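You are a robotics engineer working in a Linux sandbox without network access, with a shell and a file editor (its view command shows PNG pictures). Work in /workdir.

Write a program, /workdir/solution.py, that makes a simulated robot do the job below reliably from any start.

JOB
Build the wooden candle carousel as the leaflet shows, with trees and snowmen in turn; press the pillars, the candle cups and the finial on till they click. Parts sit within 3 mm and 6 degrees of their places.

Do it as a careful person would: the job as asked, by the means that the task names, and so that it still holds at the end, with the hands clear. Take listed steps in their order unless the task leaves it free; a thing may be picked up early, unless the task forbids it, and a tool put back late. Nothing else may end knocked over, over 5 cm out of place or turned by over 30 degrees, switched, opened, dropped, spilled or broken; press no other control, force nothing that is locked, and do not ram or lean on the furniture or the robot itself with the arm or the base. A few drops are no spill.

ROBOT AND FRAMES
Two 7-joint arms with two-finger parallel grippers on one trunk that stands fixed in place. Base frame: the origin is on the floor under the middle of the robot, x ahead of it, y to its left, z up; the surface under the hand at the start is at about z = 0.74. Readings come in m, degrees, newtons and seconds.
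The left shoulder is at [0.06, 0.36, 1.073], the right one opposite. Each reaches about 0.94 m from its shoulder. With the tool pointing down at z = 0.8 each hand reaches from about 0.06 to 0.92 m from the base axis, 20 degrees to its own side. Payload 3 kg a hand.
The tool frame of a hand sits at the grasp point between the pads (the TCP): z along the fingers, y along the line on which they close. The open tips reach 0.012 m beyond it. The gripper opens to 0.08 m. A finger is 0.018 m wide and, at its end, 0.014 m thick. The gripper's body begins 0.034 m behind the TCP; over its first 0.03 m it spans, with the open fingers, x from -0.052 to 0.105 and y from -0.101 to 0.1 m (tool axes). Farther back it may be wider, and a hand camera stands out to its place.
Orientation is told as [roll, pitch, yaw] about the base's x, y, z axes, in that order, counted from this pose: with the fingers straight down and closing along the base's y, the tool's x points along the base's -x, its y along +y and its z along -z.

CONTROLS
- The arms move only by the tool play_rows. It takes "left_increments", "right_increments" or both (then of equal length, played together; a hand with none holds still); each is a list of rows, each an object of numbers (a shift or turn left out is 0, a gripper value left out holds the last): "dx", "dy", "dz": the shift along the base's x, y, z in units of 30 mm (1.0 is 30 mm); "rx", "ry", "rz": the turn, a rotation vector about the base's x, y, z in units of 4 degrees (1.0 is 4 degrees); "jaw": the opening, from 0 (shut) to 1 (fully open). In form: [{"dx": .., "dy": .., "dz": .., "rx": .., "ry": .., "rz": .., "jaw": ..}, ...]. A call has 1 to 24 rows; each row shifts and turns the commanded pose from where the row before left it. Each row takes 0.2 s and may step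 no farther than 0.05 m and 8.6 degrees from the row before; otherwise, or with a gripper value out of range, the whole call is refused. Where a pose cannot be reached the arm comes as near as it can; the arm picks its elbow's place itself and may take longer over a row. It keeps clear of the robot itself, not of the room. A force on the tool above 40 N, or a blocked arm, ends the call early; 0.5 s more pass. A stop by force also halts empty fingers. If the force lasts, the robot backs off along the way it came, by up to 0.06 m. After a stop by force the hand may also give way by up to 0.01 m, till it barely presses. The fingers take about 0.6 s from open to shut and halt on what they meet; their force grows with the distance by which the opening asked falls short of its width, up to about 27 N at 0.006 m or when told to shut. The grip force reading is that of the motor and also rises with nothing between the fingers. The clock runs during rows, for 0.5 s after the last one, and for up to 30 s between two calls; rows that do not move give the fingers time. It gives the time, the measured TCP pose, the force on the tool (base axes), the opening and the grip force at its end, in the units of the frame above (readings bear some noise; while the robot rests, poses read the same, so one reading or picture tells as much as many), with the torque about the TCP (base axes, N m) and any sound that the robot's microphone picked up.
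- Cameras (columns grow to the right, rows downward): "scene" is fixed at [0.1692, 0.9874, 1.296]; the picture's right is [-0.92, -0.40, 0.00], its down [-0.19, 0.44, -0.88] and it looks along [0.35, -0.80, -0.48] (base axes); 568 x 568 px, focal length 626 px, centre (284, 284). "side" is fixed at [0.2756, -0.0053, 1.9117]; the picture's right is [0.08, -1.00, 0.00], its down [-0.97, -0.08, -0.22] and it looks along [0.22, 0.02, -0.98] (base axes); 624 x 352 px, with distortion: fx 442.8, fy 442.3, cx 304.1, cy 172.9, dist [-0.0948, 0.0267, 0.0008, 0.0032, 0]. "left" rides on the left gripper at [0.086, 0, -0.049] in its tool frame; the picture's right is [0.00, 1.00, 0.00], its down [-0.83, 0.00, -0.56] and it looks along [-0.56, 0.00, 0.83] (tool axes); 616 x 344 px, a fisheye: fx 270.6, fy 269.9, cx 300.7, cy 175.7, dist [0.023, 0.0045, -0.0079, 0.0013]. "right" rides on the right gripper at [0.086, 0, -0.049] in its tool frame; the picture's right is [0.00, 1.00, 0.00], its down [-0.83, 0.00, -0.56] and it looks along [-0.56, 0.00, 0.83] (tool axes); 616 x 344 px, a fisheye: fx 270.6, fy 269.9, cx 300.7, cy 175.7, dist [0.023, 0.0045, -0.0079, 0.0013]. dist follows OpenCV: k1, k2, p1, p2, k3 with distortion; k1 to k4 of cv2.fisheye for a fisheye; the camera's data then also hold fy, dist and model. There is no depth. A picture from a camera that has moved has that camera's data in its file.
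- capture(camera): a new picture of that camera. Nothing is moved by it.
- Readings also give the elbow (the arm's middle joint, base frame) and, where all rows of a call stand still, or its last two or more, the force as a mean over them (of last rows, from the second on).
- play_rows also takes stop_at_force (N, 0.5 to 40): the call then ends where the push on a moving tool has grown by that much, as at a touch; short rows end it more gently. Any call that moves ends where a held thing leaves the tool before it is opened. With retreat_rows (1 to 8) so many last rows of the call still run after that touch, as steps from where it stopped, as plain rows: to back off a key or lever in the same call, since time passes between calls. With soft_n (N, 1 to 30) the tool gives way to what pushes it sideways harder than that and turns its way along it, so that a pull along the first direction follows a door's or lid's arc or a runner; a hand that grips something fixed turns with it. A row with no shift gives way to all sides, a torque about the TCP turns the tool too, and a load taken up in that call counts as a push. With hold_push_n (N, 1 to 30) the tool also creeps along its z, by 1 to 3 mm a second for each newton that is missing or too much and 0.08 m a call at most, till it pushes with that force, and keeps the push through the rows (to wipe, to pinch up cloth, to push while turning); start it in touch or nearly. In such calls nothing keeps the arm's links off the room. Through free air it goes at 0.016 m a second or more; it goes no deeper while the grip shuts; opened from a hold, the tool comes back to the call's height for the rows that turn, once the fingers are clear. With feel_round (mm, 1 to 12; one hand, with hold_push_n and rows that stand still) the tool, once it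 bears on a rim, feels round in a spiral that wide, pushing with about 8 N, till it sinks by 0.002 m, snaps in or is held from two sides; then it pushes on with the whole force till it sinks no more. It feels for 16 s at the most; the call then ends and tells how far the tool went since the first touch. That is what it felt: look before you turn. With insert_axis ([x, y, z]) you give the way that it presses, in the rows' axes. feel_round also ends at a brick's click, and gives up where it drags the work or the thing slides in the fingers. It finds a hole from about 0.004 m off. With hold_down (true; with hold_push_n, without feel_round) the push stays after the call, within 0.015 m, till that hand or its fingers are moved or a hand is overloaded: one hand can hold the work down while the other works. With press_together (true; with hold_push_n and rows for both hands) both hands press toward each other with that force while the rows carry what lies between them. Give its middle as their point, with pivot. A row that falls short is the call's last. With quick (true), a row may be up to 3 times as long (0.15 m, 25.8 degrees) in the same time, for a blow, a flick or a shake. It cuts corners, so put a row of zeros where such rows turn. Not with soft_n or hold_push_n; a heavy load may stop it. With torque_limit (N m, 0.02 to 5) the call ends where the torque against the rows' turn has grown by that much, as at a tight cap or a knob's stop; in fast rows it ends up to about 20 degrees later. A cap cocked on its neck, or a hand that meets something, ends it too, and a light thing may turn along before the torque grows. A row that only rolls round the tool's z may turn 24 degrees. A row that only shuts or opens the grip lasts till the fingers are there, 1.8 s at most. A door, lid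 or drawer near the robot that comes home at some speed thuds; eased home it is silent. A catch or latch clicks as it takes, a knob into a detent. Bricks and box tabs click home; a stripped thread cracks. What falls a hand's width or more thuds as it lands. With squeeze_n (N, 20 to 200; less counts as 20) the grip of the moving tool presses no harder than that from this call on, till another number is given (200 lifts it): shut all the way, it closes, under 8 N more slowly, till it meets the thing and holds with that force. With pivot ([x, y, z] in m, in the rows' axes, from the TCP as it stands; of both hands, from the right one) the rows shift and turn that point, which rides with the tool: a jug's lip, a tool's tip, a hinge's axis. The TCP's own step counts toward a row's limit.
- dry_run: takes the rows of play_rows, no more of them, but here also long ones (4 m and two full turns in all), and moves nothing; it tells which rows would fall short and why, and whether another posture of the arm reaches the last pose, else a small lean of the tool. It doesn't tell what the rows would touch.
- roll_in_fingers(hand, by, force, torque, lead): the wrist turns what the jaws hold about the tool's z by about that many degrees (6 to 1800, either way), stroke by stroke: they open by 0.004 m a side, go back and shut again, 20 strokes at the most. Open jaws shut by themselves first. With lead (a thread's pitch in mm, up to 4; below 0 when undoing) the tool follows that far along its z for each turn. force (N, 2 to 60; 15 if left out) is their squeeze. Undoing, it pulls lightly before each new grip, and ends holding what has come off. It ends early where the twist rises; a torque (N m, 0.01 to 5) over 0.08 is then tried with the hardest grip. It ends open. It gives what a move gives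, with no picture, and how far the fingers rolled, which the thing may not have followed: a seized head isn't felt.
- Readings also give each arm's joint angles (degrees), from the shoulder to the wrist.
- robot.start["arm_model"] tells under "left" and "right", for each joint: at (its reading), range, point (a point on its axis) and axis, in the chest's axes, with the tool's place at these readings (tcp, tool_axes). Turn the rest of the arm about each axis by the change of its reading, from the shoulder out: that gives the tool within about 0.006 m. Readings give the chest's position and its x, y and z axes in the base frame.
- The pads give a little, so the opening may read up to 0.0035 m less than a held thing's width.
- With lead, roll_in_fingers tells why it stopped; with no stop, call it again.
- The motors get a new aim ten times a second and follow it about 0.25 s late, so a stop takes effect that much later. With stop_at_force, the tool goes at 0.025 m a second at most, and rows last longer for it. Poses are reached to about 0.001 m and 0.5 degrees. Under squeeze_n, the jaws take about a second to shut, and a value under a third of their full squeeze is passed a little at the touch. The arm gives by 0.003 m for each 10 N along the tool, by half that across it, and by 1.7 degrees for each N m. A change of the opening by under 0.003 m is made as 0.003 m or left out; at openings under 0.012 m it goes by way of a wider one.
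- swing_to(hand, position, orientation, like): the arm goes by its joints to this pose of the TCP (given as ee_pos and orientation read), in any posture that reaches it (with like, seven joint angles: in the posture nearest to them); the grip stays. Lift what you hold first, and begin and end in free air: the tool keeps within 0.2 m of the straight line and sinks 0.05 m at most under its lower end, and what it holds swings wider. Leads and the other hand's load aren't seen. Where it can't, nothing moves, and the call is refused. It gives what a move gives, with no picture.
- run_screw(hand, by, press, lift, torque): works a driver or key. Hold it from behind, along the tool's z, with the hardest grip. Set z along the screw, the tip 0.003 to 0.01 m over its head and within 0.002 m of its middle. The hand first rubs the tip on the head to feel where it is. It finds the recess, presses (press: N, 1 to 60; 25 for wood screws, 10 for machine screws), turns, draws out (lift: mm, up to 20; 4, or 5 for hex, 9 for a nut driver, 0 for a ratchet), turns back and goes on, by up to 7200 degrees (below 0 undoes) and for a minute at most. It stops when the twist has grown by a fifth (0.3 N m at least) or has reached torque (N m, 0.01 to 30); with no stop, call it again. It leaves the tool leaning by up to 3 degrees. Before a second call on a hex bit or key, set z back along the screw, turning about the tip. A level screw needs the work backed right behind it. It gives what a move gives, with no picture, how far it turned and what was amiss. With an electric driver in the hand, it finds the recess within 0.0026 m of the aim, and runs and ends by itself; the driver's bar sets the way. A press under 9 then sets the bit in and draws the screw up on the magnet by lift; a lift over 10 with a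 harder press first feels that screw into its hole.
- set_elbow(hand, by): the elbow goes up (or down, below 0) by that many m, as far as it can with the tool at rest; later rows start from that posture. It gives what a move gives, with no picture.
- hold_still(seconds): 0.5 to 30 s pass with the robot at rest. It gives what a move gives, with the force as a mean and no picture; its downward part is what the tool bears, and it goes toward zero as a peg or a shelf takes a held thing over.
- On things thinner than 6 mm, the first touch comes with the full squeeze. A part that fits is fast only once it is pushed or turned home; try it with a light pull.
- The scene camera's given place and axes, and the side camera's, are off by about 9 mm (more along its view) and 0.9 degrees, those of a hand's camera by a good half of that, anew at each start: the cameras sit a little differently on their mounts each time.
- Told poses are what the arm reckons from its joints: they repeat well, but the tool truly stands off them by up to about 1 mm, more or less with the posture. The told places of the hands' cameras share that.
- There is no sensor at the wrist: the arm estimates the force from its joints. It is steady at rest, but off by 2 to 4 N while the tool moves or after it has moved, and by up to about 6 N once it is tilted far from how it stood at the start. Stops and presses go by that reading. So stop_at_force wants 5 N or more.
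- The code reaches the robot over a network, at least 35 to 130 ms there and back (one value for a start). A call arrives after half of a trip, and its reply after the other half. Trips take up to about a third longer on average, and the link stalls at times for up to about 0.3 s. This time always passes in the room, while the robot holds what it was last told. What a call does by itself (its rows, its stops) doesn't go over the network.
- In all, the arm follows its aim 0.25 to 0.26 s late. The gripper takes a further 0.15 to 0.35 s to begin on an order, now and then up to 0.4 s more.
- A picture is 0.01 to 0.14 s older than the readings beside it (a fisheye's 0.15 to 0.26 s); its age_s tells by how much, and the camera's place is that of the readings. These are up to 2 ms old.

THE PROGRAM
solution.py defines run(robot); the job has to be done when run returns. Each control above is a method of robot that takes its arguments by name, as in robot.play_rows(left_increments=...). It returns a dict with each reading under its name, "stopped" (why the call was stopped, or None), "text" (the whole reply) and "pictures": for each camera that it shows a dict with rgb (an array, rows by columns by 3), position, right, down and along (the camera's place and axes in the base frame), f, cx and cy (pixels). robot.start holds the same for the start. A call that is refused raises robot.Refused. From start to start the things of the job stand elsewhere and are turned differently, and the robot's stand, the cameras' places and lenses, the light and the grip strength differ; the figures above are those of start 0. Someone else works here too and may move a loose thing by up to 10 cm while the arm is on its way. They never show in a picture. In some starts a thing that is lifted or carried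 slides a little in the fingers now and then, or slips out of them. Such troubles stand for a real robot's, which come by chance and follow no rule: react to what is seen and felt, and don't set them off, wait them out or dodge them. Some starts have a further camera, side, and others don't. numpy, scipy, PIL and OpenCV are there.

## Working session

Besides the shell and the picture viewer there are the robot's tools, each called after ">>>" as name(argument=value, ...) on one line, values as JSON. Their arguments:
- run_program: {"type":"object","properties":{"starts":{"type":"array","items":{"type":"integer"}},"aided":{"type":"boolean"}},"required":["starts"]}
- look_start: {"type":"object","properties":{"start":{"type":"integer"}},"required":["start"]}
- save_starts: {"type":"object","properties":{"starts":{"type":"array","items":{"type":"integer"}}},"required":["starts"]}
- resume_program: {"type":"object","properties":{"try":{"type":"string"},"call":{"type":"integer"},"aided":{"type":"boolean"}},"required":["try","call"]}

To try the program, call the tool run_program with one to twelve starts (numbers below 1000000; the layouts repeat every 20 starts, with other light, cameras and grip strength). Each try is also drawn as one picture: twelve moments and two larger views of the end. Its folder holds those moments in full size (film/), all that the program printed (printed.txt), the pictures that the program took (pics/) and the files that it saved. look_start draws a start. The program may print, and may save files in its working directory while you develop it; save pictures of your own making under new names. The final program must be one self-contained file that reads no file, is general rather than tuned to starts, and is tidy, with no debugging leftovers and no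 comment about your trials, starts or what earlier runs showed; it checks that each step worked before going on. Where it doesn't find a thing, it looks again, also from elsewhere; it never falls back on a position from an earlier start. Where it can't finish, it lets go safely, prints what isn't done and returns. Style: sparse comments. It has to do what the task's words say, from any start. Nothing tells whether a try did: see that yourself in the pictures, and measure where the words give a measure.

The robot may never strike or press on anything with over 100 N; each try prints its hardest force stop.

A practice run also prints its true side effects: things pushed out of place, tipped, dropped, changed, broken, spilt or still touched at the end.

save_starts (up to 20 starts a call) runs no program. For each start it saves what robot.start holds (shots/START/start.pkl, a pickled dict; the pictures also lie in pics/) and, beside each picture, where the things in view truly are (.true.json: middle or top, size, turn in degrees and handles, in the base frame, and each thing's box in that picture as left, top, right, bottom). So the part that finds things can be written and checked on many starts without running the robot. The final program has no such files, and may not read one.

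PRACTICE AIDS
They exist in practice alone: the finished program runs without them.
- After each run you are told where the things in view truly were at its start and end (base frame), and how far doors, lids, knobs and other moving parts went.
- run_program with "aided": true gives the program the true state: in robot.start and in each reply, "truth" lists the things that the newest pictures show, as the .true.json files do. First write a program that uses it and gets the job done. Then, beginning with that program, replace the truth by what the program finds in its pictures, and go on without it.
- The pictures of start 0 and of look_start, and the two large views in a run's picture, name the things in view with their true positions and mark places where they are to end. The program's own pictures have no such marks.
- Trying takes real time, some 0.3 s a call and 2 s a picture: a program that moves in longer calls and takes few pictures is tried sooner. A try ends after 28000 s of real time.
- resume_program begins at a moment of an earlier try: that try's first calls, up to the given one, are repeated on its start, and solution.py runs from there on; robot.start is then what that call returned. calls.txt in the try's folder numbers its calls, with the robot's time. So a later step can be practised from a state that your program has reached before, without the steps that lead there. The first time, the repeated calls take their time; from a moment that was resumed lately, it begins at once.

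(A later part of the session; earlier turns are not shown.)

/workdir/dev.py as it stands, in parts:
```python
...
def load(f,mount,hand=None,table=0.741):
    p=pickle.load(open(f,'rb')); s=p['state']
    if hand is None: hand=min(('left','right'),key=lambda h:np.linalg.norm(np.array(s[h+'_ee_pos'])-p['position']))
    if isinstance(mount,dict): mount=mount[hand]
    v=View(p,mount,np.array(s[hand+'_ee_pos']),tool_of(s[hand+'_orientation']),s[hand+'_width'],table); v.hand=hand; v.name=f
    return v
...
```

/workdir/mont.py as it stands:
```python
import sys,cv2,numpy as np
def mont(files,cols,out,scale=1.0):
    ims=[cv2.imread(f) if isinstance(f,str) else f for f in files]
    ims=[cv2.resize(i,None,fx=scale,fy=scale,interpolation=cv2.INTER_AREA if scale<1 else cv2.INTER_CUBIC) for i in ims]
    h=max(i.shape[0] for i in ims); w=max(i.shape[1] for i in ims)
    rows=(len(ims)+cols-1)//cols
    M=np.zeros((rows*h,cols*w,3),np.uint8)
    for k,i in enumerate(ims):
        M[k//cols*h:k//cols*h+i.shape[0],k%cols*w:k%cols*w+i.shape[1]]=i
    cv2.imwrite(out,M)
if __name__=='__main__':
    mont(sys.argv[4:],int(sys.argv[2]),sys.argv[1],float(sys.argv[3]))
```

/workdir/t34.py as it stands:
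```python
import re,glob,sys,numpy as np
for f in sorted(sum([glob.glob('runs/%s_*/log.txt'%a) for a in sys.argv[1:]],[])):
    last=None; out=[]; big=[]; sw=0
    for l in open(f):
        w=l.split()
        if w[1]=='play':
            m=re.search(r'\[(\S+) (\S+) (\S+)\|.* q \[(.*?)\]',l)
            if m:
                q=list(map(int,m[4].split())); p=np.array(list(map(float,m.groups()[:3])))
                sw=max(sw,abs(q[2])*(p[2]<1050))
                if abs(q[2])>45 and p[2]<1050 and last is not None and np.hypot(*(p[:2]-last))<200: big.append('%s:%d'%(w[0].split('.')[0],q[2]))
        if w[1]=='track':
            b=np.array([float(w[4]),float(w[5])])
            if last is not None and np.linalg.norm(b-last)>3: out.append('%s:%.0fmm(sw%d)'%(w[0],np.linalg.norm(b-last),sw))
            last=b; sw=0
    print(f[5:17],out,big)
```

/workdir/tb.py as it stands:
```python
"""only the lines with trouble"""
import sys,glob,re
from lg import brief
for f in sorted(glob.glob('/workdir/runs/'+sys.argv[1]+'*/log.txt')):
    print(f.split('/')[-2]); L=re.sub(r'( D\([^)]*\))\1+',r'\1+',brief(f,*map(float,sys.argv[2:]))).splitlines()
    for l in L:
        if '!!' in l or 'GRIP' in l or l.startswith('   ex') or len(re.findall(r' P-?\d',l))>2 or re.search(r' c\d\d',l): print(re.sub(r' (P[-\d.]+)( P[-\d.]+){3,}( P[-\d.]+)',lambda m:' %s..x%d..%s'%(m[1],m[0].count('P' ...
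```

>>> run_program(starts=[429,430,431,432,433,434,435,436])

```text
start 429: the program ran to its end; ended at 1138 s after 614 calls; force stops 0; side effects: none; picture: runs/035_start429/film.png
truly, at the start (base frame, m): carousel base middle [0.528, 0.055, 0.761], turned 174.0 degrees; carousel turntable middle [0.74, 0.057, 0.835], turned -66.0 degrees; wooden snowman middle [0.527, -0.118, 0.77], turned 55.0 degrees; red candle middle [0.628, -0.11, 0.779], turned -90.0 degrees; wooden fir tree middle [0.592, -0.414, 0.771], turned -138.0 degrees; red candle middle [0.628, -0.17, 0.779], turned -90.0 degrees; wooden snowman middle [0.552, -0.305, 0.77], turned 0.0 degrees; red candle middle [0.628, -0.23, 0.779], turned -90.0 degrees; wooden fir tree middle [0.484, -0.283, 0.771], turned 69.0 degrees; red candle middle [0.628, -0.29, 0.779], turned -90.0 degrees; carousel top frame middle [0.879, 0.378, 0.751], turned 16.0 degrees; carousel fan middle [0.563, 0.53, 0.757], turned -18.0 degrees; carousel pillar middle [0.692, -0.11, 0.81], turned -90.0 degrees; candle cup middle [0.469, -0.184, 0.754], turned 120.0 degrees; carousel pillar middle [0.692, -0.17, 0.81], turned -90.0 degrees; candle cup middle [0.765, -0.111, 0.754], turned 170.0 degrees
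truly, at the end (base frame, m): carousel base middle [0.526, 0.073, 0.761], turned 172.0 degrees; carousel turntable middle [0.526, 0.073, 0.86], turned 137.0 degrees; wooden snowman middle [0.504, 0.049, 0.804], turned -90.0 degrees; red candle middle [0.438, 0.086, 0.81], turned -65.0 degrees; wooden fir tree middle [0.503, 0.094, 0.805], turned 62.0 degrees; red candle middle [0.539, 0.16, 0.81], turned -102.0 degrees; wooden snowman middle [0.548, 0.096, 0.804], turned -108.0 degrees; red candle middle [0.513, -0.015, 0.81], turned -90.0 degrees; wooden fir tree middle [0.549, 0.051, 0.805], turned -122.0 degrees; red candle middle [0.613, 0.06, 0.81], turned -78.0 degrees; carousel top frame middle [0.526, 0.073, 0.888], turned -98.0 degrees; carousel fan middle [0.526, 0.073, 0.929], turned -12.0 degrees; carousel pillar middle [0.579, 0.112, 0.825], turned -89.0 degrees; candle cup middle [0.539, 0.16, 0.776], turned 132.0 degrees; carousel pillar middle [0.566, 0.02, 0.825], turned -91.0 degrees; candle cup middle [0.439, 0.085, 0.776], turned 169.0 degrees
The carousel is built.

start 430: the program ran to its end; ended at 1224 s after 651 calls; force stops 0; side effects: none; picture: runs/035_start430/film.png
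truly, at the start (base frame, m): carousel base middle [0.676, 0.097, 0.761], turned -88.0 degrees; carousel turntable middle [0.808, 0.297, 0.835], turned 87.0 degrees; wooden snowman middle [0.823, -0.229, 0.77], turned 109.0 degrees; red candle middle [0.678, -0.11, 0.779], turned -90.0 degrees; wooden fir tree middle [0.521, -0.449, 0.771], turned 10.0 degrees; red candle middle [0.678, -0.17, 0.779], turned -90.0 degrees; wooden snowman middle [0.469, 0.011, 0.77], turned 23.0 degrees; red candle middle [0.678, -0.23, 0.779], turned -90.0 degrees; wooden fir tree middle [0.541, -0.201, 0.771], turned -120.0 degrees; red candle middle [0.678, -0.29, 0.779], turned -90.0 degrees; carousel top frame middle [0.797, 0.476, 0.751], turned 91.0 degrees; carousel fan middle [0.605, 0.514, 0.757], turned 178.0 degrees; carousel pillar middle [0.742, -0.11, 0.81], turned -90.0 degrees; candle cup middle [0.521, 0.066, 0.754], turned -81.0 degrees; carousel pillar middle [0.742, -0.17, 0.81], turned -90.0 degrees; candle cup middle [0.506, -0.127, 0.754], turned 126.0 degrees
truly, at the end (base frame, m): carousel base middle [0.655, 0.098, 0.761], turned -63.0 degrees; carousel turntable middle [0.655, 0.098, 0.86], turned -175.0 degrees; wooden snowman middle [0.658, 0.066, 0.804], turned 73.0 degrees; red candle middle [0.733, 0.139, 0.81], turned -163.0 degrees; wooden fir tree middle [0.686, 0.101, 0.805], turned 109.0 degrees; red candle middle [0.615, 0.177, 0.81], turned -114.0 degrees; wooden snowman middle [0.652, 0.13, 0.804], turned 47.0 degrees; red candle middle [0.695, 0.02, 0.81], turned -89.0 degrees; wooden fir tree middle [0.623, 0.095, 0.805], turned -20.0 degrees; red candle middle [0.576, 0.058, 0.81], turned -127.0 degrees; carousel top frame middle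 [0.655, 0.099, 0.888], turned 27.0 degrees; carousel fan middle [0.655, 0.098, 0.929], turned 178.0 degrees; carousel pillar middle [0.675, 0.161, 0.825], turned -125.0 degrees; candle cup middle [0.615, 0.177, 0.776], turned -178.0 degrees; carousel pillar middle [0.718, 0.078, 0.825], turned -103.0 degrees; candle cup middle [0.733, 0.138, 0.776], turned 125.0 degrees
The carousel is built.

start 431: the program ran to its end; ended at 1175 s after 640 calls; force stops 0; side effects: none; picture: runs/035_start431/film.png
truly, at the start (base frame, m): carousel base middle [0.506, 0.047, 0.761], turned -91.0 degrees; carousel turntable middle [0.642, 0.268, 0.835], turned -172.0 degrees; wooden snowman middle [0.415, -0.314, 0.77], turned 151.0 degrees; red candle middle [0.536, -0.111, 0.779], turned -91.0 degrees; wooden fir tree middle [0.33, -0.175, 0.771], turned -77.0 degrees; red candle middle [0.535, -0.171, 0.779], turned -91.0 degrees; wooden snowman middle [0.686, -0.069, 0.77], turned -54.0 degrees; red candle middle [0.534, -0.231, 0.779], turned -91.0 degrees; wooden fir tree middle [0.704, -0.163, 0.771], turned -154.0 degrees; red candle middle [0.533, -0.291, 0.779], turned -91.0 degrees; carousel top frame middle [0.702, 0.471, 0.751], turned -81.0 degrees; carousel fan middle [0.424, 0.484, 0.757], turned -154.0 degrees; carousel pillar middle [0.6, -0.113, 0.81], turned -91.0 degrees; candle cup middle [0.34, -0.119, 0.754], turned -143.0 degrees; carousel pillar middle [0.599, -0.173, 0.81], turned -91.0 degrees; candle cup middle [0.347, 0.058, 0.754], turned -98.0 degrees
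truly, at the end (base frame, m): carousel base middle [0.505, 0.046, 0.761], turned -92.0 degrees; carousel turntable middle [0.506, 0.046, 0.86], turned -74.0 degrees; wooden snowman middle [0.475, 0.037, 0.804], turned -71.0 degrees; red candle middle [0.417, 0.048, 0.81], turned 149.0 degrees; wooden fir tree middle [0.497, 0.077, 0.805], turned -3.0 degrees; red candle middle [0.508, 0.134, 0.81], turned -91.0 degrees; wooden snowman middle [0.537, 0.055, 0.804], turned -68.0 degrees; red candle middle [0.503, -0.042, 0.81], turned -91.0 degrees; wooden fir tree middle [0.515, 0.015, 0.805], turned -143.0 degrees; red candle middle [0.594, 0.043, 0.81], turned -67.0 degrees; carousel top frame middle [0.505, 0.046, 0.888], turned -92.0 degrees; carousel fan middle [0.506, 0.046, 0.929], turned -153.0 degrees; carousel pillar middle [0.46, 0.094, 0.825], turned -89.0 degrees; candle cup middle [0.508, 0.134, 0.776], turned -95.0 degrees; carousel pillar middle [0.553, 0.091, 0.825], turned -92.0 degrees; candle cup middle [0.417, 0.048, 0.776], turned -61.0 degrees
The carousel is built.

start 432: the program ran to its end; ended at 1515 s after 799 calls; force stops 0; side effects: none; picture: runs/035_start432/film.png
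truly, at the start (base frame, m): carousel base middle [0.517, 0.226, 0.761], turned 93.0 degrees; carousel turntable middle [0.708, 0.359, 0.835], turned -87.0 degrees; wooden snowman middle [0.701, 0.207, 0.77], turned 162.0 degrees; red candle middle [0.573, 0.055, 0.779], turned -82.0 degrees; wooden fir tree middle [0.863, -0.153, 0.771], turned -84.0 degrees; red candle middle [0.582, -0.004, 0.779], turned -82.0 degrees; wooden snowman middle [0.562, -0.207, 0.77], turned -104.0 degrees; red candle middle [0.59, -0.064, 0.779], turned -82.0 degrees; wooden fir tree middle [0.487, -0.005, 0.771], turned 12.0 degrees; red candle middle [0.598, -0.123, 0.779], turned -82.0 degrees; carousel top frame middle [0.859, 0.539, 0.751], turned -91.0 degrees; carousel fan middle [0.524, 0.592, 0.757], turned -93.0 degrees; carousel pillar middle [0.637, 0.064, 0.81], turned -82.0 degrees; candle cup middle [0.535, -0.281, 0.754], turned 127.0 degrees; carousel pillar middle [0.645, 0.004, 0.81], turned -82.0 degrees; candle cup middle [0.43, -0.125, 0.754], turned -14.0 degrees
truly, at the end (base frame, m): carousel base middle [0.516, 0.215, 0.761], turned 87.0 degrees; carousel turntable middle [0.515, 0.215, 0.86], turned -174.0 degrees; wooden snowman middle [0.547, 0.218, 0.804], turned 56.0 degrees; red candle middle [0.511, 0.126, 0.81], turned -82.0 degrees; wooden fir tree middle [0.519, 0.183, 0.805], turned -128.0 degrees; red candle middle [0.428, 0.22, 0.81], turned -70.0 degrees; wooden snowman middle [0.484, 0.211, 0.804], turned 177.0 degrees; red candle middle [0.604, 0.21, 0.81], turned -81.0 degrees; wooden fir tree middle [0.512, 0.246, 0.805], turned 59.0 degrees; red candle middle [0.521, 0.303, 0.81], turned -82.0 degrees; carousel top frame middle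 [0.516, 0.215, 0.888], turned 177.0 degrees; carousel fan middle [0.516, 0.215, 0.929], turned -102.0 degrees; carousel pillar middle [0.565, 0.259, 0.825], turned -81.0 degrees; candle cup middle [0.428, 0.22, 0.776], turned 20.0 degrees; carousel pillar middle [0.467, 0.171, 0.825], turned -81.0 degrees; candle cup middle [0.521, 0.303, 0.776], turned 11.0 degrees
the left arm stopped: stopped in row 7 (left hand): the held thing left the tool; the commanded pose is now the measured one; looking again
the right arm stopped: stopped in row 5 (right hand): the held thing left the tool; the commanded pose is now the measured one; looking again
the fan was missed; looking again
The carousel is built.

start 433: the program ran to its end; ended at 1185 s after 634 calls; force stops 0; side effects: none; picture: runs/035_start433/film.png
truly, at the start (base frame, m): carousel base middle [0.498, 0.106, 0.761], turned -32.0 degrees; carousel turntable middle [0.74, 0.223, 0.835], turned -63.0 degrees; wooden snowman middle [0.744, 0.069, 0.77], turned 122.0 degrees; red candle middle [0.632, -0.158, 0.779], turned -85.0 degrees; wooden fir tree middle [0.499, -0.193, 0.771], turned 172.0 degrees; red candle middle [0.637, -0.218, 0.779], turned -85.0 degrees; wooden snowman middle [0.746, -0.004, 0.77], turned 74.0 degrees; red candle middle [0.643, -0.278, 0.779], turned -85.0 degrees; wooden fir tree middle [0.486, -0.422, 0.771], turned 51.0 degrees; red candle middle [0.648, -0.338, 0.779], turned -85.0 degrees; carousel top frame middle [0.723, 0.487, 0.751], turned 71.0 degrees; carousel fan middle [0.496, 0.428, 0.757], turned 96.0 degrees; carousel pillar middle [0.696, -0.153, 0.81], turned -85.0 degrees; candle cup middle [0.565, -0.16, 0.754], turned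 -131.0 degrees; carousel pillar middle [0.701, -0.212, 0.81], turned -85.0 degrees; candle cup middle [0.664, -0.421, 0.754], turned 37.0 degrees
truly, at the end (base frame, m): carousel base middle [0.498, 0.108, 0.761], turned -32.0 degrees; carousel turntable middle [0.498, 0.108, 0.86], turned 175.0 degrees; wooden snowman middle [0.495, 0.076, 0.804], turned -70.0 degrees; red candle middle [0.545, 0.183, 0.81], turned -121.0 degrees; wooden fir tree middle [0.53, 0.105, 0.805], turned 93.0 degrees; red candle middle [0.424, 0.154, 0.81], turned -84.0 degrees; wooden snowman middle [0.501, 0.14, 0.804], turned 50.0 degrees; red candle middle [0.452, 0.032, 0.81], turned -109.0 degrees; wooden fir tree middle [0.466, 0.111, 0.805], turned -71.0 degrees; red candle middle [0.573, 0.061, 0.81], turned -85.0 degrees; carousel top frame middle [0.499, 0.108, 0.888], turned 58.0 degrees; carousel fan middle [0.498, 0.107, 0.929], turned 96.0 degrees; carousel pillar middle [0.483, 0.172, 0.825], turned -84.0 degrees; candle cup middle [0.452, 0.033, 0.776], turned -97.0 degrees; carousel pillar middle [0.513, 0.043, 0.825], turned -85.0 degrees; candle cup middle [0.423, 0.154, 0.776], turned 97.0 degrees
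The carousel is built.

start 434: the program ran to its end; ended at 1203 s after 619 calls; force stops 0; side effects: none; picture: runs/035_start434/film.png
truly, at the start (base frame, m): carousel base middle [0.555, 0.205, 0.761], turned -88.0 degrees; carousel turntable middle [0.696, 0.402, 0.835], turned -65.0 degrees; wooden snowman middle [0.661, -0.283, 0.77], turned 5.0 degrees; red candle middle [0.572, -0.011, 0.779], turned -92.0 degrees; wooden fir tree middle [0.48, 0.022, 0.771], turned -41.0 degrees; red candle middle [0.571, -0.071, 0.779], turned -92.0 degrees; wooden snowman middle [0.732, 0.114, 0.77], turned 149.0 degrees; red candle middle [0.569, -0.131, 0.779], turned -92.0 degrees; wooden fir tree middle [0.739, -0.015, 0.771], turned -4.0 degrees; red candle middle [0.567, -0.191, 0.779], turned -92.0 degrees; carousel top frame middle [0.69, 0.588, 0.751], turned 179.0 degrees; carousel fan middle [0.465, 0.517, 0.757], turned 43.0 degrees; carousel pillar middle [0.636, -0.013, 0.81], turned -92.0 degrees; candle cup middle [0.383, -0.062, 0.754], turned 78.0 degrees; carousel pillar middle [0.635, -0.073, 0.81], turned -92.0 degrees; candle cup middle [0.496, -0.163, 0.754], turned -46.0 degrees
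truly, at the end (base frame, m): carousel base middle [0.554, 0.205, 0.761], turned -89.0 degrees; carousel turntable middle [0.553, 0.206, 0.86], turned 95.0 degrees; wooden snowman middle [0.551, 0.238, 0.804], turned 165.0 degrees; red candle middle [0.465, 0.204, 0.81], turned -68.0 degrees; wooden fir tree middle [0.521, 0.203, 0.805], turned 129.0 degrees; red candle middle [0.555, 0.117, 0.81], turned -91.0 degrees; wooden snowman middle [0.556, 0.174, 0.804], turned -129.0 degrees; red candle middle [0.642, 0.207, 0.81], turned -102.0 degrees; wooden fir tree middle [0.585, 0.208, 0.805], turned -65.0 degrees; red candle middle [0.552, 0.293, 0.81], turned -91.0 degrees; carousel top frame middle [0.553, 0.205, 0.888], turned 91.0 degrees; carousel fan middle [0.554, 0.205, 0.929], turned 45.0 degrees; carousel pillar middle [0.506, 0.251, 0.825], turned -92.0 degrees; candle cup middle [0.466, 0.204, 0.776], turned -74.0 degrees; carousel pillar middle [0.508, 0.158, 0.825], turned -91.0 degrees; candle cup middle [0.642, 0.207, 0.776], turned -42.0 degrees
The carousel is built.

start 435: the program ran to its end; ended at 1454 s after 742 calls; force stops 0; side effects: none; picture: runs/035_start435/film.png
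truly, at the start (base frame, m): carousel base middle [0.612, 0.022, 0.761], turned -78.0 degrees; carousel turntable middle [0.732, 0.281, 0.835], turned -93.0 degrees; wooden snowman middle [0.43, -0.02, 0.77], turned 138.0 degrees; red candle middle [0.658, -0.175, 0.779], turned -94.0 degrees; wooden fir tree middle [0.848, -0.359, 0.771], turned -110.0 degrees; red candle middle [0.654, -0.235, 0.779], turned -94.0 degrees; wooden snowman middle [0.497, -0.173, 0.77], turned 146.0 degrees; red candle middle [0.649, -0.295, 0.779], turned -94.0 degrees; wooden fir tree middle [0.448, -0.138, 0.771], turned -160.0 degrees; red candle middle [0.644, -0.355, 0.779], turned -94.0 degrees; carousel top frame middle [0.854, 0.421, 0.751], turned -68.0 degrees; carousel fan middle [0.486, 0.451, 0.757], turned -41.0 degrees; carousel pillar middle [0.722, -0.18, 0.81], turned -94.0 degrees; candle cup middle [0.431, -0.272, 0.754], turned -45.0 degrees; carousel pillar middle [0.717, -0.24, 0.81], turned -94.0 degrees; candle cup middle [0.453, -0.375, 0.754], turned -167.0 degrees
truly, at the end (base frame, m): carousel base middle [0.61, 0.022, 0.761], turned -78.0 degrees; carousel turntable middle [0.61, 0.022, 0.86], turned 4.0 degrees; wooden snowman middle [0.578, 0.019, 0.804], turned -126.0 degrees; red candle middle [0.592, 0.108, 0.81], turned -131.0 degrees; wooden fir tree middle [0.613, -0.01, 0.805], turned -50.0 degrees; red candle middle [0.524, 0.004, 0.81], turned -154.0 degrees; wooden snowman middle [0.642, 0.024, 0.804], turned -138.0 degrees; red candle middle [0.629, -0.065, 0.81], turned -94.0 degrees; wooden fir tree middle [0.608, 0.054, 0.805], turned -20.0 degrees; red candle middle [0.697, 0.04, 0.81], turned -70.0 degrees; carousel top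 frame middle [0.611, 0.022, 0.888], turned -169.0 degrees; carousel fan middle [0.611, 0.022, 0.929], turned -55.0 degrees; carousel pillar middle [0.646, 0.077, 0.825], turned -93.0 degrees; candle cup middle [0.696, 0.04, 0.776], turned -54.0 degrees; carousel pillar middle [0.666, -0.014, 0.825], turned -94.0 degrees; candle cup middle [0.592, 0.108, 0.776], turned 160.0 degrees
the left arm stopped: stopped in row 10 (left hand): the held thing left the tool; the commanded pose is now the measured one; looking again
the left arm stopped: stopped in row 5 (left hand): the held thing left the tool; the commanded pose is now the measured one; looking again
The carousel is built.

start 436: the program ran to its end; ended at 1173 s after 616 calls; force stops 0; side effects: none; picture: runs/035_start436/film.png
truly, at the start (base frame, m): carousel base middle [0.684, 0.087, 0.761], turned -94.0 degrees; carousel turntable middle [0.819, 0.285, 0.835], turned 148.0 degrees; wooden snowman middle [0.484, -0.031, 0.77], turned -103.0 degrees; red candle middle [0.61, -0.158, 0.779], turned -91.0 degrees; wooden fir tree middle [0.817, -0.155, 0.771], turned -91.0 degrees; red candle middle [0.609, -0.218, 0.779], turned -91.0 degrees; wooden snowman middle [0.844, -0.023, 0.77], turned -39.0 degrees; red candle middle [0.608, -0.278, 0.779], turned -91.0 degrees; wooden fir tree middle [0.539, -0.34, 0.771], turned -95.0 degrees; red candle middle [0.608, -0.338, 0.779], turned -91.0 degrees; carousel top frame middle [0.814, 0.476, 0.751], turned -172.0 degrees; carousel fan middle [0.564, 0.456, 0.757], turned 150.0 degrees; carousel pillar middle [0.674, -0.158, 0.81], turned -91.0 degrees; candle cup middle [0.722, -0.089, 0.754], turned -56.0 degrees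; carousel pillar middle [0.673, -0.218, 0.81], turned -91.0 degrees; candle cup middle [0.522, 0.058, 0.754], turned -83.0 degrees
truly, at the end (base frame, m): carousel base middle [0.665, 0.086, 0.761], turned -69.0 degrees; carousel turntable middle [0.665, 0.087, 0.86], turned -174.0 degrees; wooden snowman middle [0.661, 0.118, 0.804], turned 9.0 degrees; red candle middle [0.747, 0.119, 0.81], turned -152.0 degrees; wooden fir tree middle [0.633, 0.083, 0.805], turned -151.0 degrees; red candle middle [0.632, 0.168, 0.81], turned -103.0 degrees; wooden snowman middle [0.668, 0.055, 0.804], turned 56.0 degrees; red candle middle [0.697, 0.004, 0.81], turned -91.0 degrees; wooden fir tree middle [0.696, 0.09, 0.805], turned -7.0 degrees; red candle middle [0.583, 0.054, 0.81], turned -162.0 degrees; carousel top frame middle [0.665, 0.086, 0.888], turned 111.0 degrees; carousel fan middle [0.665, 0.086, 0.929], turned 151.0 degrees; carousel pillar middle [0.691, 0.147, 0.825], turned -116.0 degrees; candle cup middle [0.697, 0.004, 0.776], turned -57.0 degrees; carousel pillar middle [0.638, 0.026, 0.825], turned -91.0 degrees; candle cup middle [0.583, 0.054, 0.776], turned -48.0 degrees
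The carousel is built.
```

```bash
cd /workdir && python3 t34.py 035 | cut -c1-250; python3 tb.py 035 | grep -v "^   ex 4 <.*tip8" | cut -c1-200; grep -n "move cost" runs/035_start429/log.txt | cut -c1-200 | sed -n 2,6p
```

```text
035_start429 ['384.0:14mm(sw52)'] ['377:52']
035_start430 ['227.5:20mm(sw12)'] ['1171:54']
035_start431 [] []
035_start432 [] ['484:51', '485:51', '487:52', '488:52', '492:51', '494:51', '496:54', '498:54']
035_start433 [] []
035_start434 [] []
035_start435 [] ['944:54']
035_start436 ['229.9:20mm(sw10)'] []
035_start429
035_start430
035_start431
035_start432
220 l turntable c0.0 p0/0: #25 !stopped in row 7 (left hand): the held thing left the tool;  !! the left arm stopped: stopped in row 7 (left hand): the held thing 
   ex 5 <558 257 771 tip9 -87> [0.84 <558 257 770 tip9 -87> 0.84 <558 257 770 tip9 -87> 0.27 <559 257 773 tip23 -126>]
504 r tree c2.1 p-33/-33: #59 !thud !! the right arm stopped: stopped in row 5 (right hand): the held thin
1317 l fan c0.4 p0/0: #150 !! the fan was missed
035_start433
197 l finial c8.3 p-16/0: GRIP42 #25
035_start434
035_start435
339 l snowman c0.9 p-36/-36: #37 !thud !! the left arm stopped: stopped in row 10 (left hand): the held thing
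1205 l frame c1.5 p-16/-16: #134 !stopped in row 5 (left hand): the held thing left the tool;  !! the left arm stopped: stopped in row 5 (left hand): the held thing 
035_start436
155:253.7 move cost 0.4 right <tree 590.3 -414.0 740.5 tip0.0 0.0> pick [590.3 -414.0 773.5|0.0 -36.0 120.0] -> <tree 540.3 25.1 773.8 tip0.0 0.0> place [540.3 25.1 806.8|0.0 -36.0 120.0]
197:299.1 move cost 2.0 left <snowman 525.8 -118.7 741.1 tip0.0 0.0> pick [525.8 -118.7 777.1|0.0 -33.0 -156.0] -> <snowman 555.2 68.9 772.6 tip0.0 0.0> place [555.2 68.9 808.6|0.0 -33.0 -156.0]
247:355.4 move cost 1.8 left <tree 482.1 -283.3 740.6 tip0.0 0.0> pick [482.1 -283.3 773.6|0.0 -33.0 -24.0] -> <tree 536.2 85.3 774.0 tip0.0 0.0> place [536.2 85.3 807.0|0.0 -33.0 -96.0]
302:421.8 move cost 4.4 left <snowman 550.6 -305.4 741.0 tip0.0 0.0> pick [550.6 -305.4 777.0|0.0 -33.0 -24.0] -> <snowman 547.4 94.2 774.5 tip0.0 0.0> place [547.4 94.2 810.5|0.0 -33.0 -132.0]
347:472.5 move cost 0.0 right <pillar 690.7 -170.5 747.4 tip0.0 0.0> pick [690.7 -170.5 855.4|0.0 -8.0 72.0] -> <pillar 565.7 18.2 763.8 tip0.0 0.0> place [565.7 18.2 871.8|0.0 -8.0 72.0]
```

```bash
cd /workdir && awk '$1>=353 && $1<=385' runs/035_start429/log.txt | cut -c1-170 | grep -v -E "turn|held"; grep "track" runs/035_start429/log.txt | awk '{print $1,$3,$5,$6,$9}' | awk 'NR==1|| ($3-a)^2+($4-b)^2>2.2 {print} {a=$3;b=$4}'; python3 - <<'EOF'
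import pickle,cv2,numpy as np
from mont import mont
ims=[]
for n in (41,42,43,44):
    v=pickle.load(open('runs/035_start429/views/%03d.pkl'%n,'rb')); im=cv2.imdecode(v['png'],1)[...,::-1]
    ims.append(cv2.resize(np.ascontiguousarray(im),None,fx=.65,fy=.65))
mont(ims,4,'v/a.jpg')
EOF
```

```text
353.3   play l 1  [528.2 54.5 934.9|0.0 -0.1 -40.0] F [0.00 -0.10 0.90] w30.4 q [38 12 -6 124 2 43 -8]   
355.4   play l 8  [527.8 55.2 984.4|0.0 -0.1 -40.0] F [1.20 -0.30 -0.90] w30.4 q [38 8 -5 123 1 50 -8]   
355.4 picture 41
355.4 track 0.82 <base 527.2 54.5 741.5 tip0.0 84.0 S>
355.4 dry left ok
355.4 move cost 1.8 left <tree 482.1 -283.3 740.6 tip0.0 0.0> pick [482.1 -283.3 773.6|0.0 -33.0 -24.0] -> <tree 536.2 85.3 774.0 tip0.0 0.0> place [536.2 85.3 807.0|0.0 
361.2   play l 17  [482.9 -282.9 834.3|0.0 -33.0 -24.3] F [2.50 1.10 2.40] w38.4 q [72 50 -18 91 -26 15 62]   
362.0   play l 0 elbow [482.9 -282.9 834.4|0.0 -33.0 -24.3] F [2.50 1.20 2.40] w38.4 q [72 50 -18 91 -26 15 62]   [left hand out of reach, approached as far as the arm ca
362.0 picture 42
362.0 at pick 0.88 <tree 482.1 -283.3 740.6 tip0.0 0.0> <tree 482.3 -283.4 740.7 tip0.0 0.0>
364.2   play l 7  [482.5 -283.4 785.1|-0.1 -33.0 -23.8] F [-0.40 -0.40 1.40] w38.4 q [72 56 -19 88 -25 13 65]   
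366.2   play l 7 {'stop_at_force': 8} [482.4 -283.6 773.3|0.0 -33.0 -23.8] F [0.80 -0.20 1.50] w38.4 q [72 58 -19 87 -25 12 65]   
367.5   play l 1  [482.4 -283.6 773.2|0.0 -33.0 -23.8] F [0.90 -0.20 1.50] w22.3 q [72 58 -19 87 -25 12 65]   
369.3   play l 6  [482.3 -283.7 793.8|0.0 -33.0 -23.8] F [1.80 -0.40 -0.20] w22.3 q [72 55 -19 88 -25 13 64]   
369.3 picture 43
370.8   play l 0 elbow [482.3 -283.3 794.0|-0.1 -33.1 -23.8] F [1.20 -0.50 0.80] w22.3 q [60 54 -5 86 -49 19 78]   [left hand out of reach, approached as far as the arm c
373.4   play l 10  [588.3 -173.9 844.1|0.0 -32.8 -47.8] F [0.90 -1.10 1.10] w22.3 q [26 47 17 97 -48 7 33]   
374.5   play l 0 elbow [588.0 -174.1 844.4|0.4 -33.0 -48.1] F [0.60 -0.30 1.10] w22.3 q [32 46 11 99 -36 4 25]   [left hand out of reach, approached as far as the arm can
377.1   play l 10  [604.1 -42.4 894.6|-0.3 -32.8 -73.3] F [-1.00 -0.50 1.70] w22.3 q [-18 47 52 114 -35 15 -23]   
379.2   play l 0 elbow [604.5 -43.1 895.5|-0.3 -32.9 -73.4] F [0.20 -1.40 1.00] w22.3 q [16 30 22 114 40 16 -78]   [left hand out of reach, approached as far as the arm c
383.2   play l 17  [536.1 84.8 855.4|0.1 -32.8 -95.9] F [0.60 -0.90 -0.20] w22.3 q [2 22 25 130 51 29 -117]   
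384.0   play l 0 elbow [536.1 84.8 855.5|0.1 -32.8 -95.9] F [0.60 -0.80 -0.10] w22.3 q [2 22 25 130 51 29 -117]   [left hand out of reach, approached as far as the arm ca
384.0 picture 44
384.0 track 0.52 <base 526.8 68.4 742.1 tip0.0 77.9 S>
230.3 0.90 527.1 54.1 83.8
384.0 0.52 526.8 68.4 77.9
388.2 0.78 525.9 71.1 81.3
```

```bash
cd /workdir && awk '$2>=369 && $2<=385' runs/035_start429/calls.txt; cat > solution.py <<'EOF'
def run(robot):
    print(robot.start['left_ee_pos'], robot.start['left_elbow'], robot.start['left_joint angles'])
    robot.capture(camera='scene'); robot.capture(camera='left'); robot.capture(camera='right')
EOF
```

```text
172 369.3 s play_rows
173 369.3 s capture
174 370.8 s set_elbow
175 373.4 s play_rows
176 374.5 s set_elbow
177 377.1 s play_rows
178 379.2 s set_elbow
179 383.2 s play_rows
180 384.0 s set_elbow
181 384.1 s capture
```

>>> resume_program(try="035_start429", call=178)

```text
start 429: the program ran to its end; ended at 379 s after 3 calls; force stops 0; side effects: car tree3 is still touched; picture: runs/036_start429/film.png
truly, at the start (base frame, m): carousel base middle [0.528, 0.055, 0.761], turned 174.0 degrees; carousel turntable middle [0.74, 0.057, 0.835], turned -66.0 degrees; wooden snowman middle [0.527, -0.118, 0.77], turned 55.0 degrees; red candle middle [0.628, -0.11, 0.779], turned -90.0 degrees; wooden fir tree middle [0.592, -0.414, 0.771], turned -138.0 degrees; red candle middle [0.628, -0.17, 0.779], turned -90.0 degrees; wooden snowman middle [0.552, -0.305, 0.77], turned 0.0 degrees; red candle middle [0.628, -0.23, 0.779], turned -90.0 degrees; wooden fir tree middle [0.484, -0.283, 0.771], turned 69.0 degrees; red candle middle [0.628, -0.29, 0.779], turned -90.0 degrees; carousel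 top frame middle [0.879, 0.378, 0.751], turned 16.0 degrees; carousel fan middle [0.563, 0.53, 0.757], turned -18.0 degrees; carousel pillar middle [0.692, -0.11, 0.81], turned -90.0 degrees; candle cup middle [0.469, -0.184, 0.754], turned 120.0 degrees; carousel pillar middle [0.692, -0.17, 0.81], turned -90.0 degrees; candle cup middle [0.765, -0.111, 0.754], turned 170.0 degrees
truly, at the end (base frame, m): carousel base middle [0.527, 0.072, 0.761], turned 172.0 degrees; carousel turntable middle [0.527, 0.072, 0.86], turned -107.0 degrees; wooden snowman middle [0.556, 0.056, 0.807], turned 26.0 degrees; red candle middle [0.628, -0.11, 0.779], turned -90.0 degrees; wooden fir tree middle [0.517, 0.042, 0.805], turned 178.0 degrees; red candle middle [0.628, -0.17, 0.779], turned -90.0 degrees; wooden snowman middle [0.552, -0.305, 0.77], turned 0.0 degrees; red candle middle [0.628, -0.23, 0.779], turned -90.0 degrees; wooden fir tree middle [0.605, -0.042, 0.892], turned 20.0 degrees; red candle middle [0.628, -0.29, 0.779], turned -90.0 degrees; carousel top frame middle [0.879, 0.378, 0.751], turned 16.0 degrees; carousel fan middle [0.563, 0.53, 0.757], turned -18.0 degrees; carousel pillar middle [0.692, -0.11, 0.81], turned -90.0 degrees; candle cup middle [0.469, -0.184, 0.754], turned 120.0 degrees; carousel pillar middle [0.692, -0.17, 0.81], turned -90.0 degrees; candle cup middle [0.765, -0.111, 0.754], turned 170.0 degrees
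[0.6043, -0.0431, 0.8955] [0.268, 0.2679, 1.3081] [16.3, 30.2, 21.6, 113.8, 40.3, 16.0, -77.5]
```

>>> resume_program(try="035_start429", call=177)

```text
start 429: the program ran to its end; ended at 377 s after 3 calls; force stops 0; side effects: car tree3 is still touched; picture: runs/037_start429/film.png
truly, at the start (base frame, m): carousel base middle [0.528, 0.055, 0.761], turned 174.0 degrees; carousel turntable middle [0.74, 0.057, 0.835], turned -66.0 degrees; wooden snowman middle [0.527, -0.118, 0.77], turned 55.0 degrees; red candle middle [0.628, -0.11, 0.779], turned -90.0 degrees; wooden fir tree middle [0.592, -0.414, 0.771], turned -138.0 degrees; red candle middle [0.628, -0.17, 0.779], turned -90.0 degrees; wooden snowman middle [0.552, -0.305, 0.77], turned 0.0 degrees; red candle middle [0.628, -0.23, 0.779], turned -90.0 degrees; wooden fir tree middle [0.484, -0.283, 0.771], turned 69.0 degrees; red candle middle [0.628, -0.29, 0.779], turned -90.0 degrees; carousel top frame middle [0.879, 0.378, 0.751], turned 16.0 degrees; carousel fan middle [0.563, 0.53, 0.757], turned -18.0 degrees; carousel pillar middle [0.692, -0.11, 0.81], turned -90.0 degrees; candle cup middle [0.469, -0.184, 0.754], turned 120.0 degrees; carousel pillar middle [0.692, -0.17, 0.81], turned -90.0 degrees; candle cup middle [0.765, -0.111, 0.754], turned 170.0 degrees
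truly, at the end (base frame, m): carousel base middle [0.527, 0.072, 0.761], turned 172.0 degrees; carousel turntable middle [0.527, 0.072, 0.86], turned -107.0 degrees; wooden snowman middle [0.556, 0.056, 0.807], turned 26.0 degrees; red candle middle [0.628, -0.11, 0.779], turned -90.0 degrees; wooden fir tree middle [0.517, 0.042, 0.805], turned 178.0 degrees; red candle middle [0.628, -0.17, 0.779], turned -90.0 degrees; wooden snowman middle [0.552, -0.305, 0.77], turned 0.0 degrees; red candle middle [0.628, -0.23, 0.779], turned -90.0 degrees; wooden fir tree middle [0.604, -0.043, 0.891], turned 20.0 degrees; red candle middle [0.628, -0.29, 0.779], turned -90.0 degrees; carousel top frame middle [0.879, 0.378, 0.751], turned 16.0 degrees; carousel fan middle [0.563, 0.53, 0.757], turned -18.0 degrees; carousel pillar middle [0.692, -0.11, 0.81], turned -90.0 degrees; candle cup middle [0.469, -0.184, 0.754], turned 120.0 degrees; carousel pillar middle [0.692, -0.17, 0.81], turned -90.0 degrees; candle cup middle [0.765, -0.111, 0.754], turned 170.0 degrees
[0.6041, -0.0423, 0.8946] [0.332, 0.3799, 1.2519] [-18.0, 46.8, 52.4, 114.4, -35.4, 14.6, -23.1]
```

```bash
cd /workdir && ls runs/036_start429/pics runs/037_start429/pics; python3 - <<'EOF'
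import cv2,glob
from mont import mont
ims=[cv2.imread(glob.glob('runs/%s_start429/pics/*scene.png'%r)[-1]) for r in ('037','036')]
mont(ims,2,'v/a.jpg')
EOF
```

```text
runs/036_start429/pics:
211_scene.json
211_scene.png
212_left.json
212_left.png
213_right.json
213_right.png

runs/037_start429/pics:
210_scene.json
210_scene.png
211_left.json
211_left.png
212_right.json
212_right.png
```

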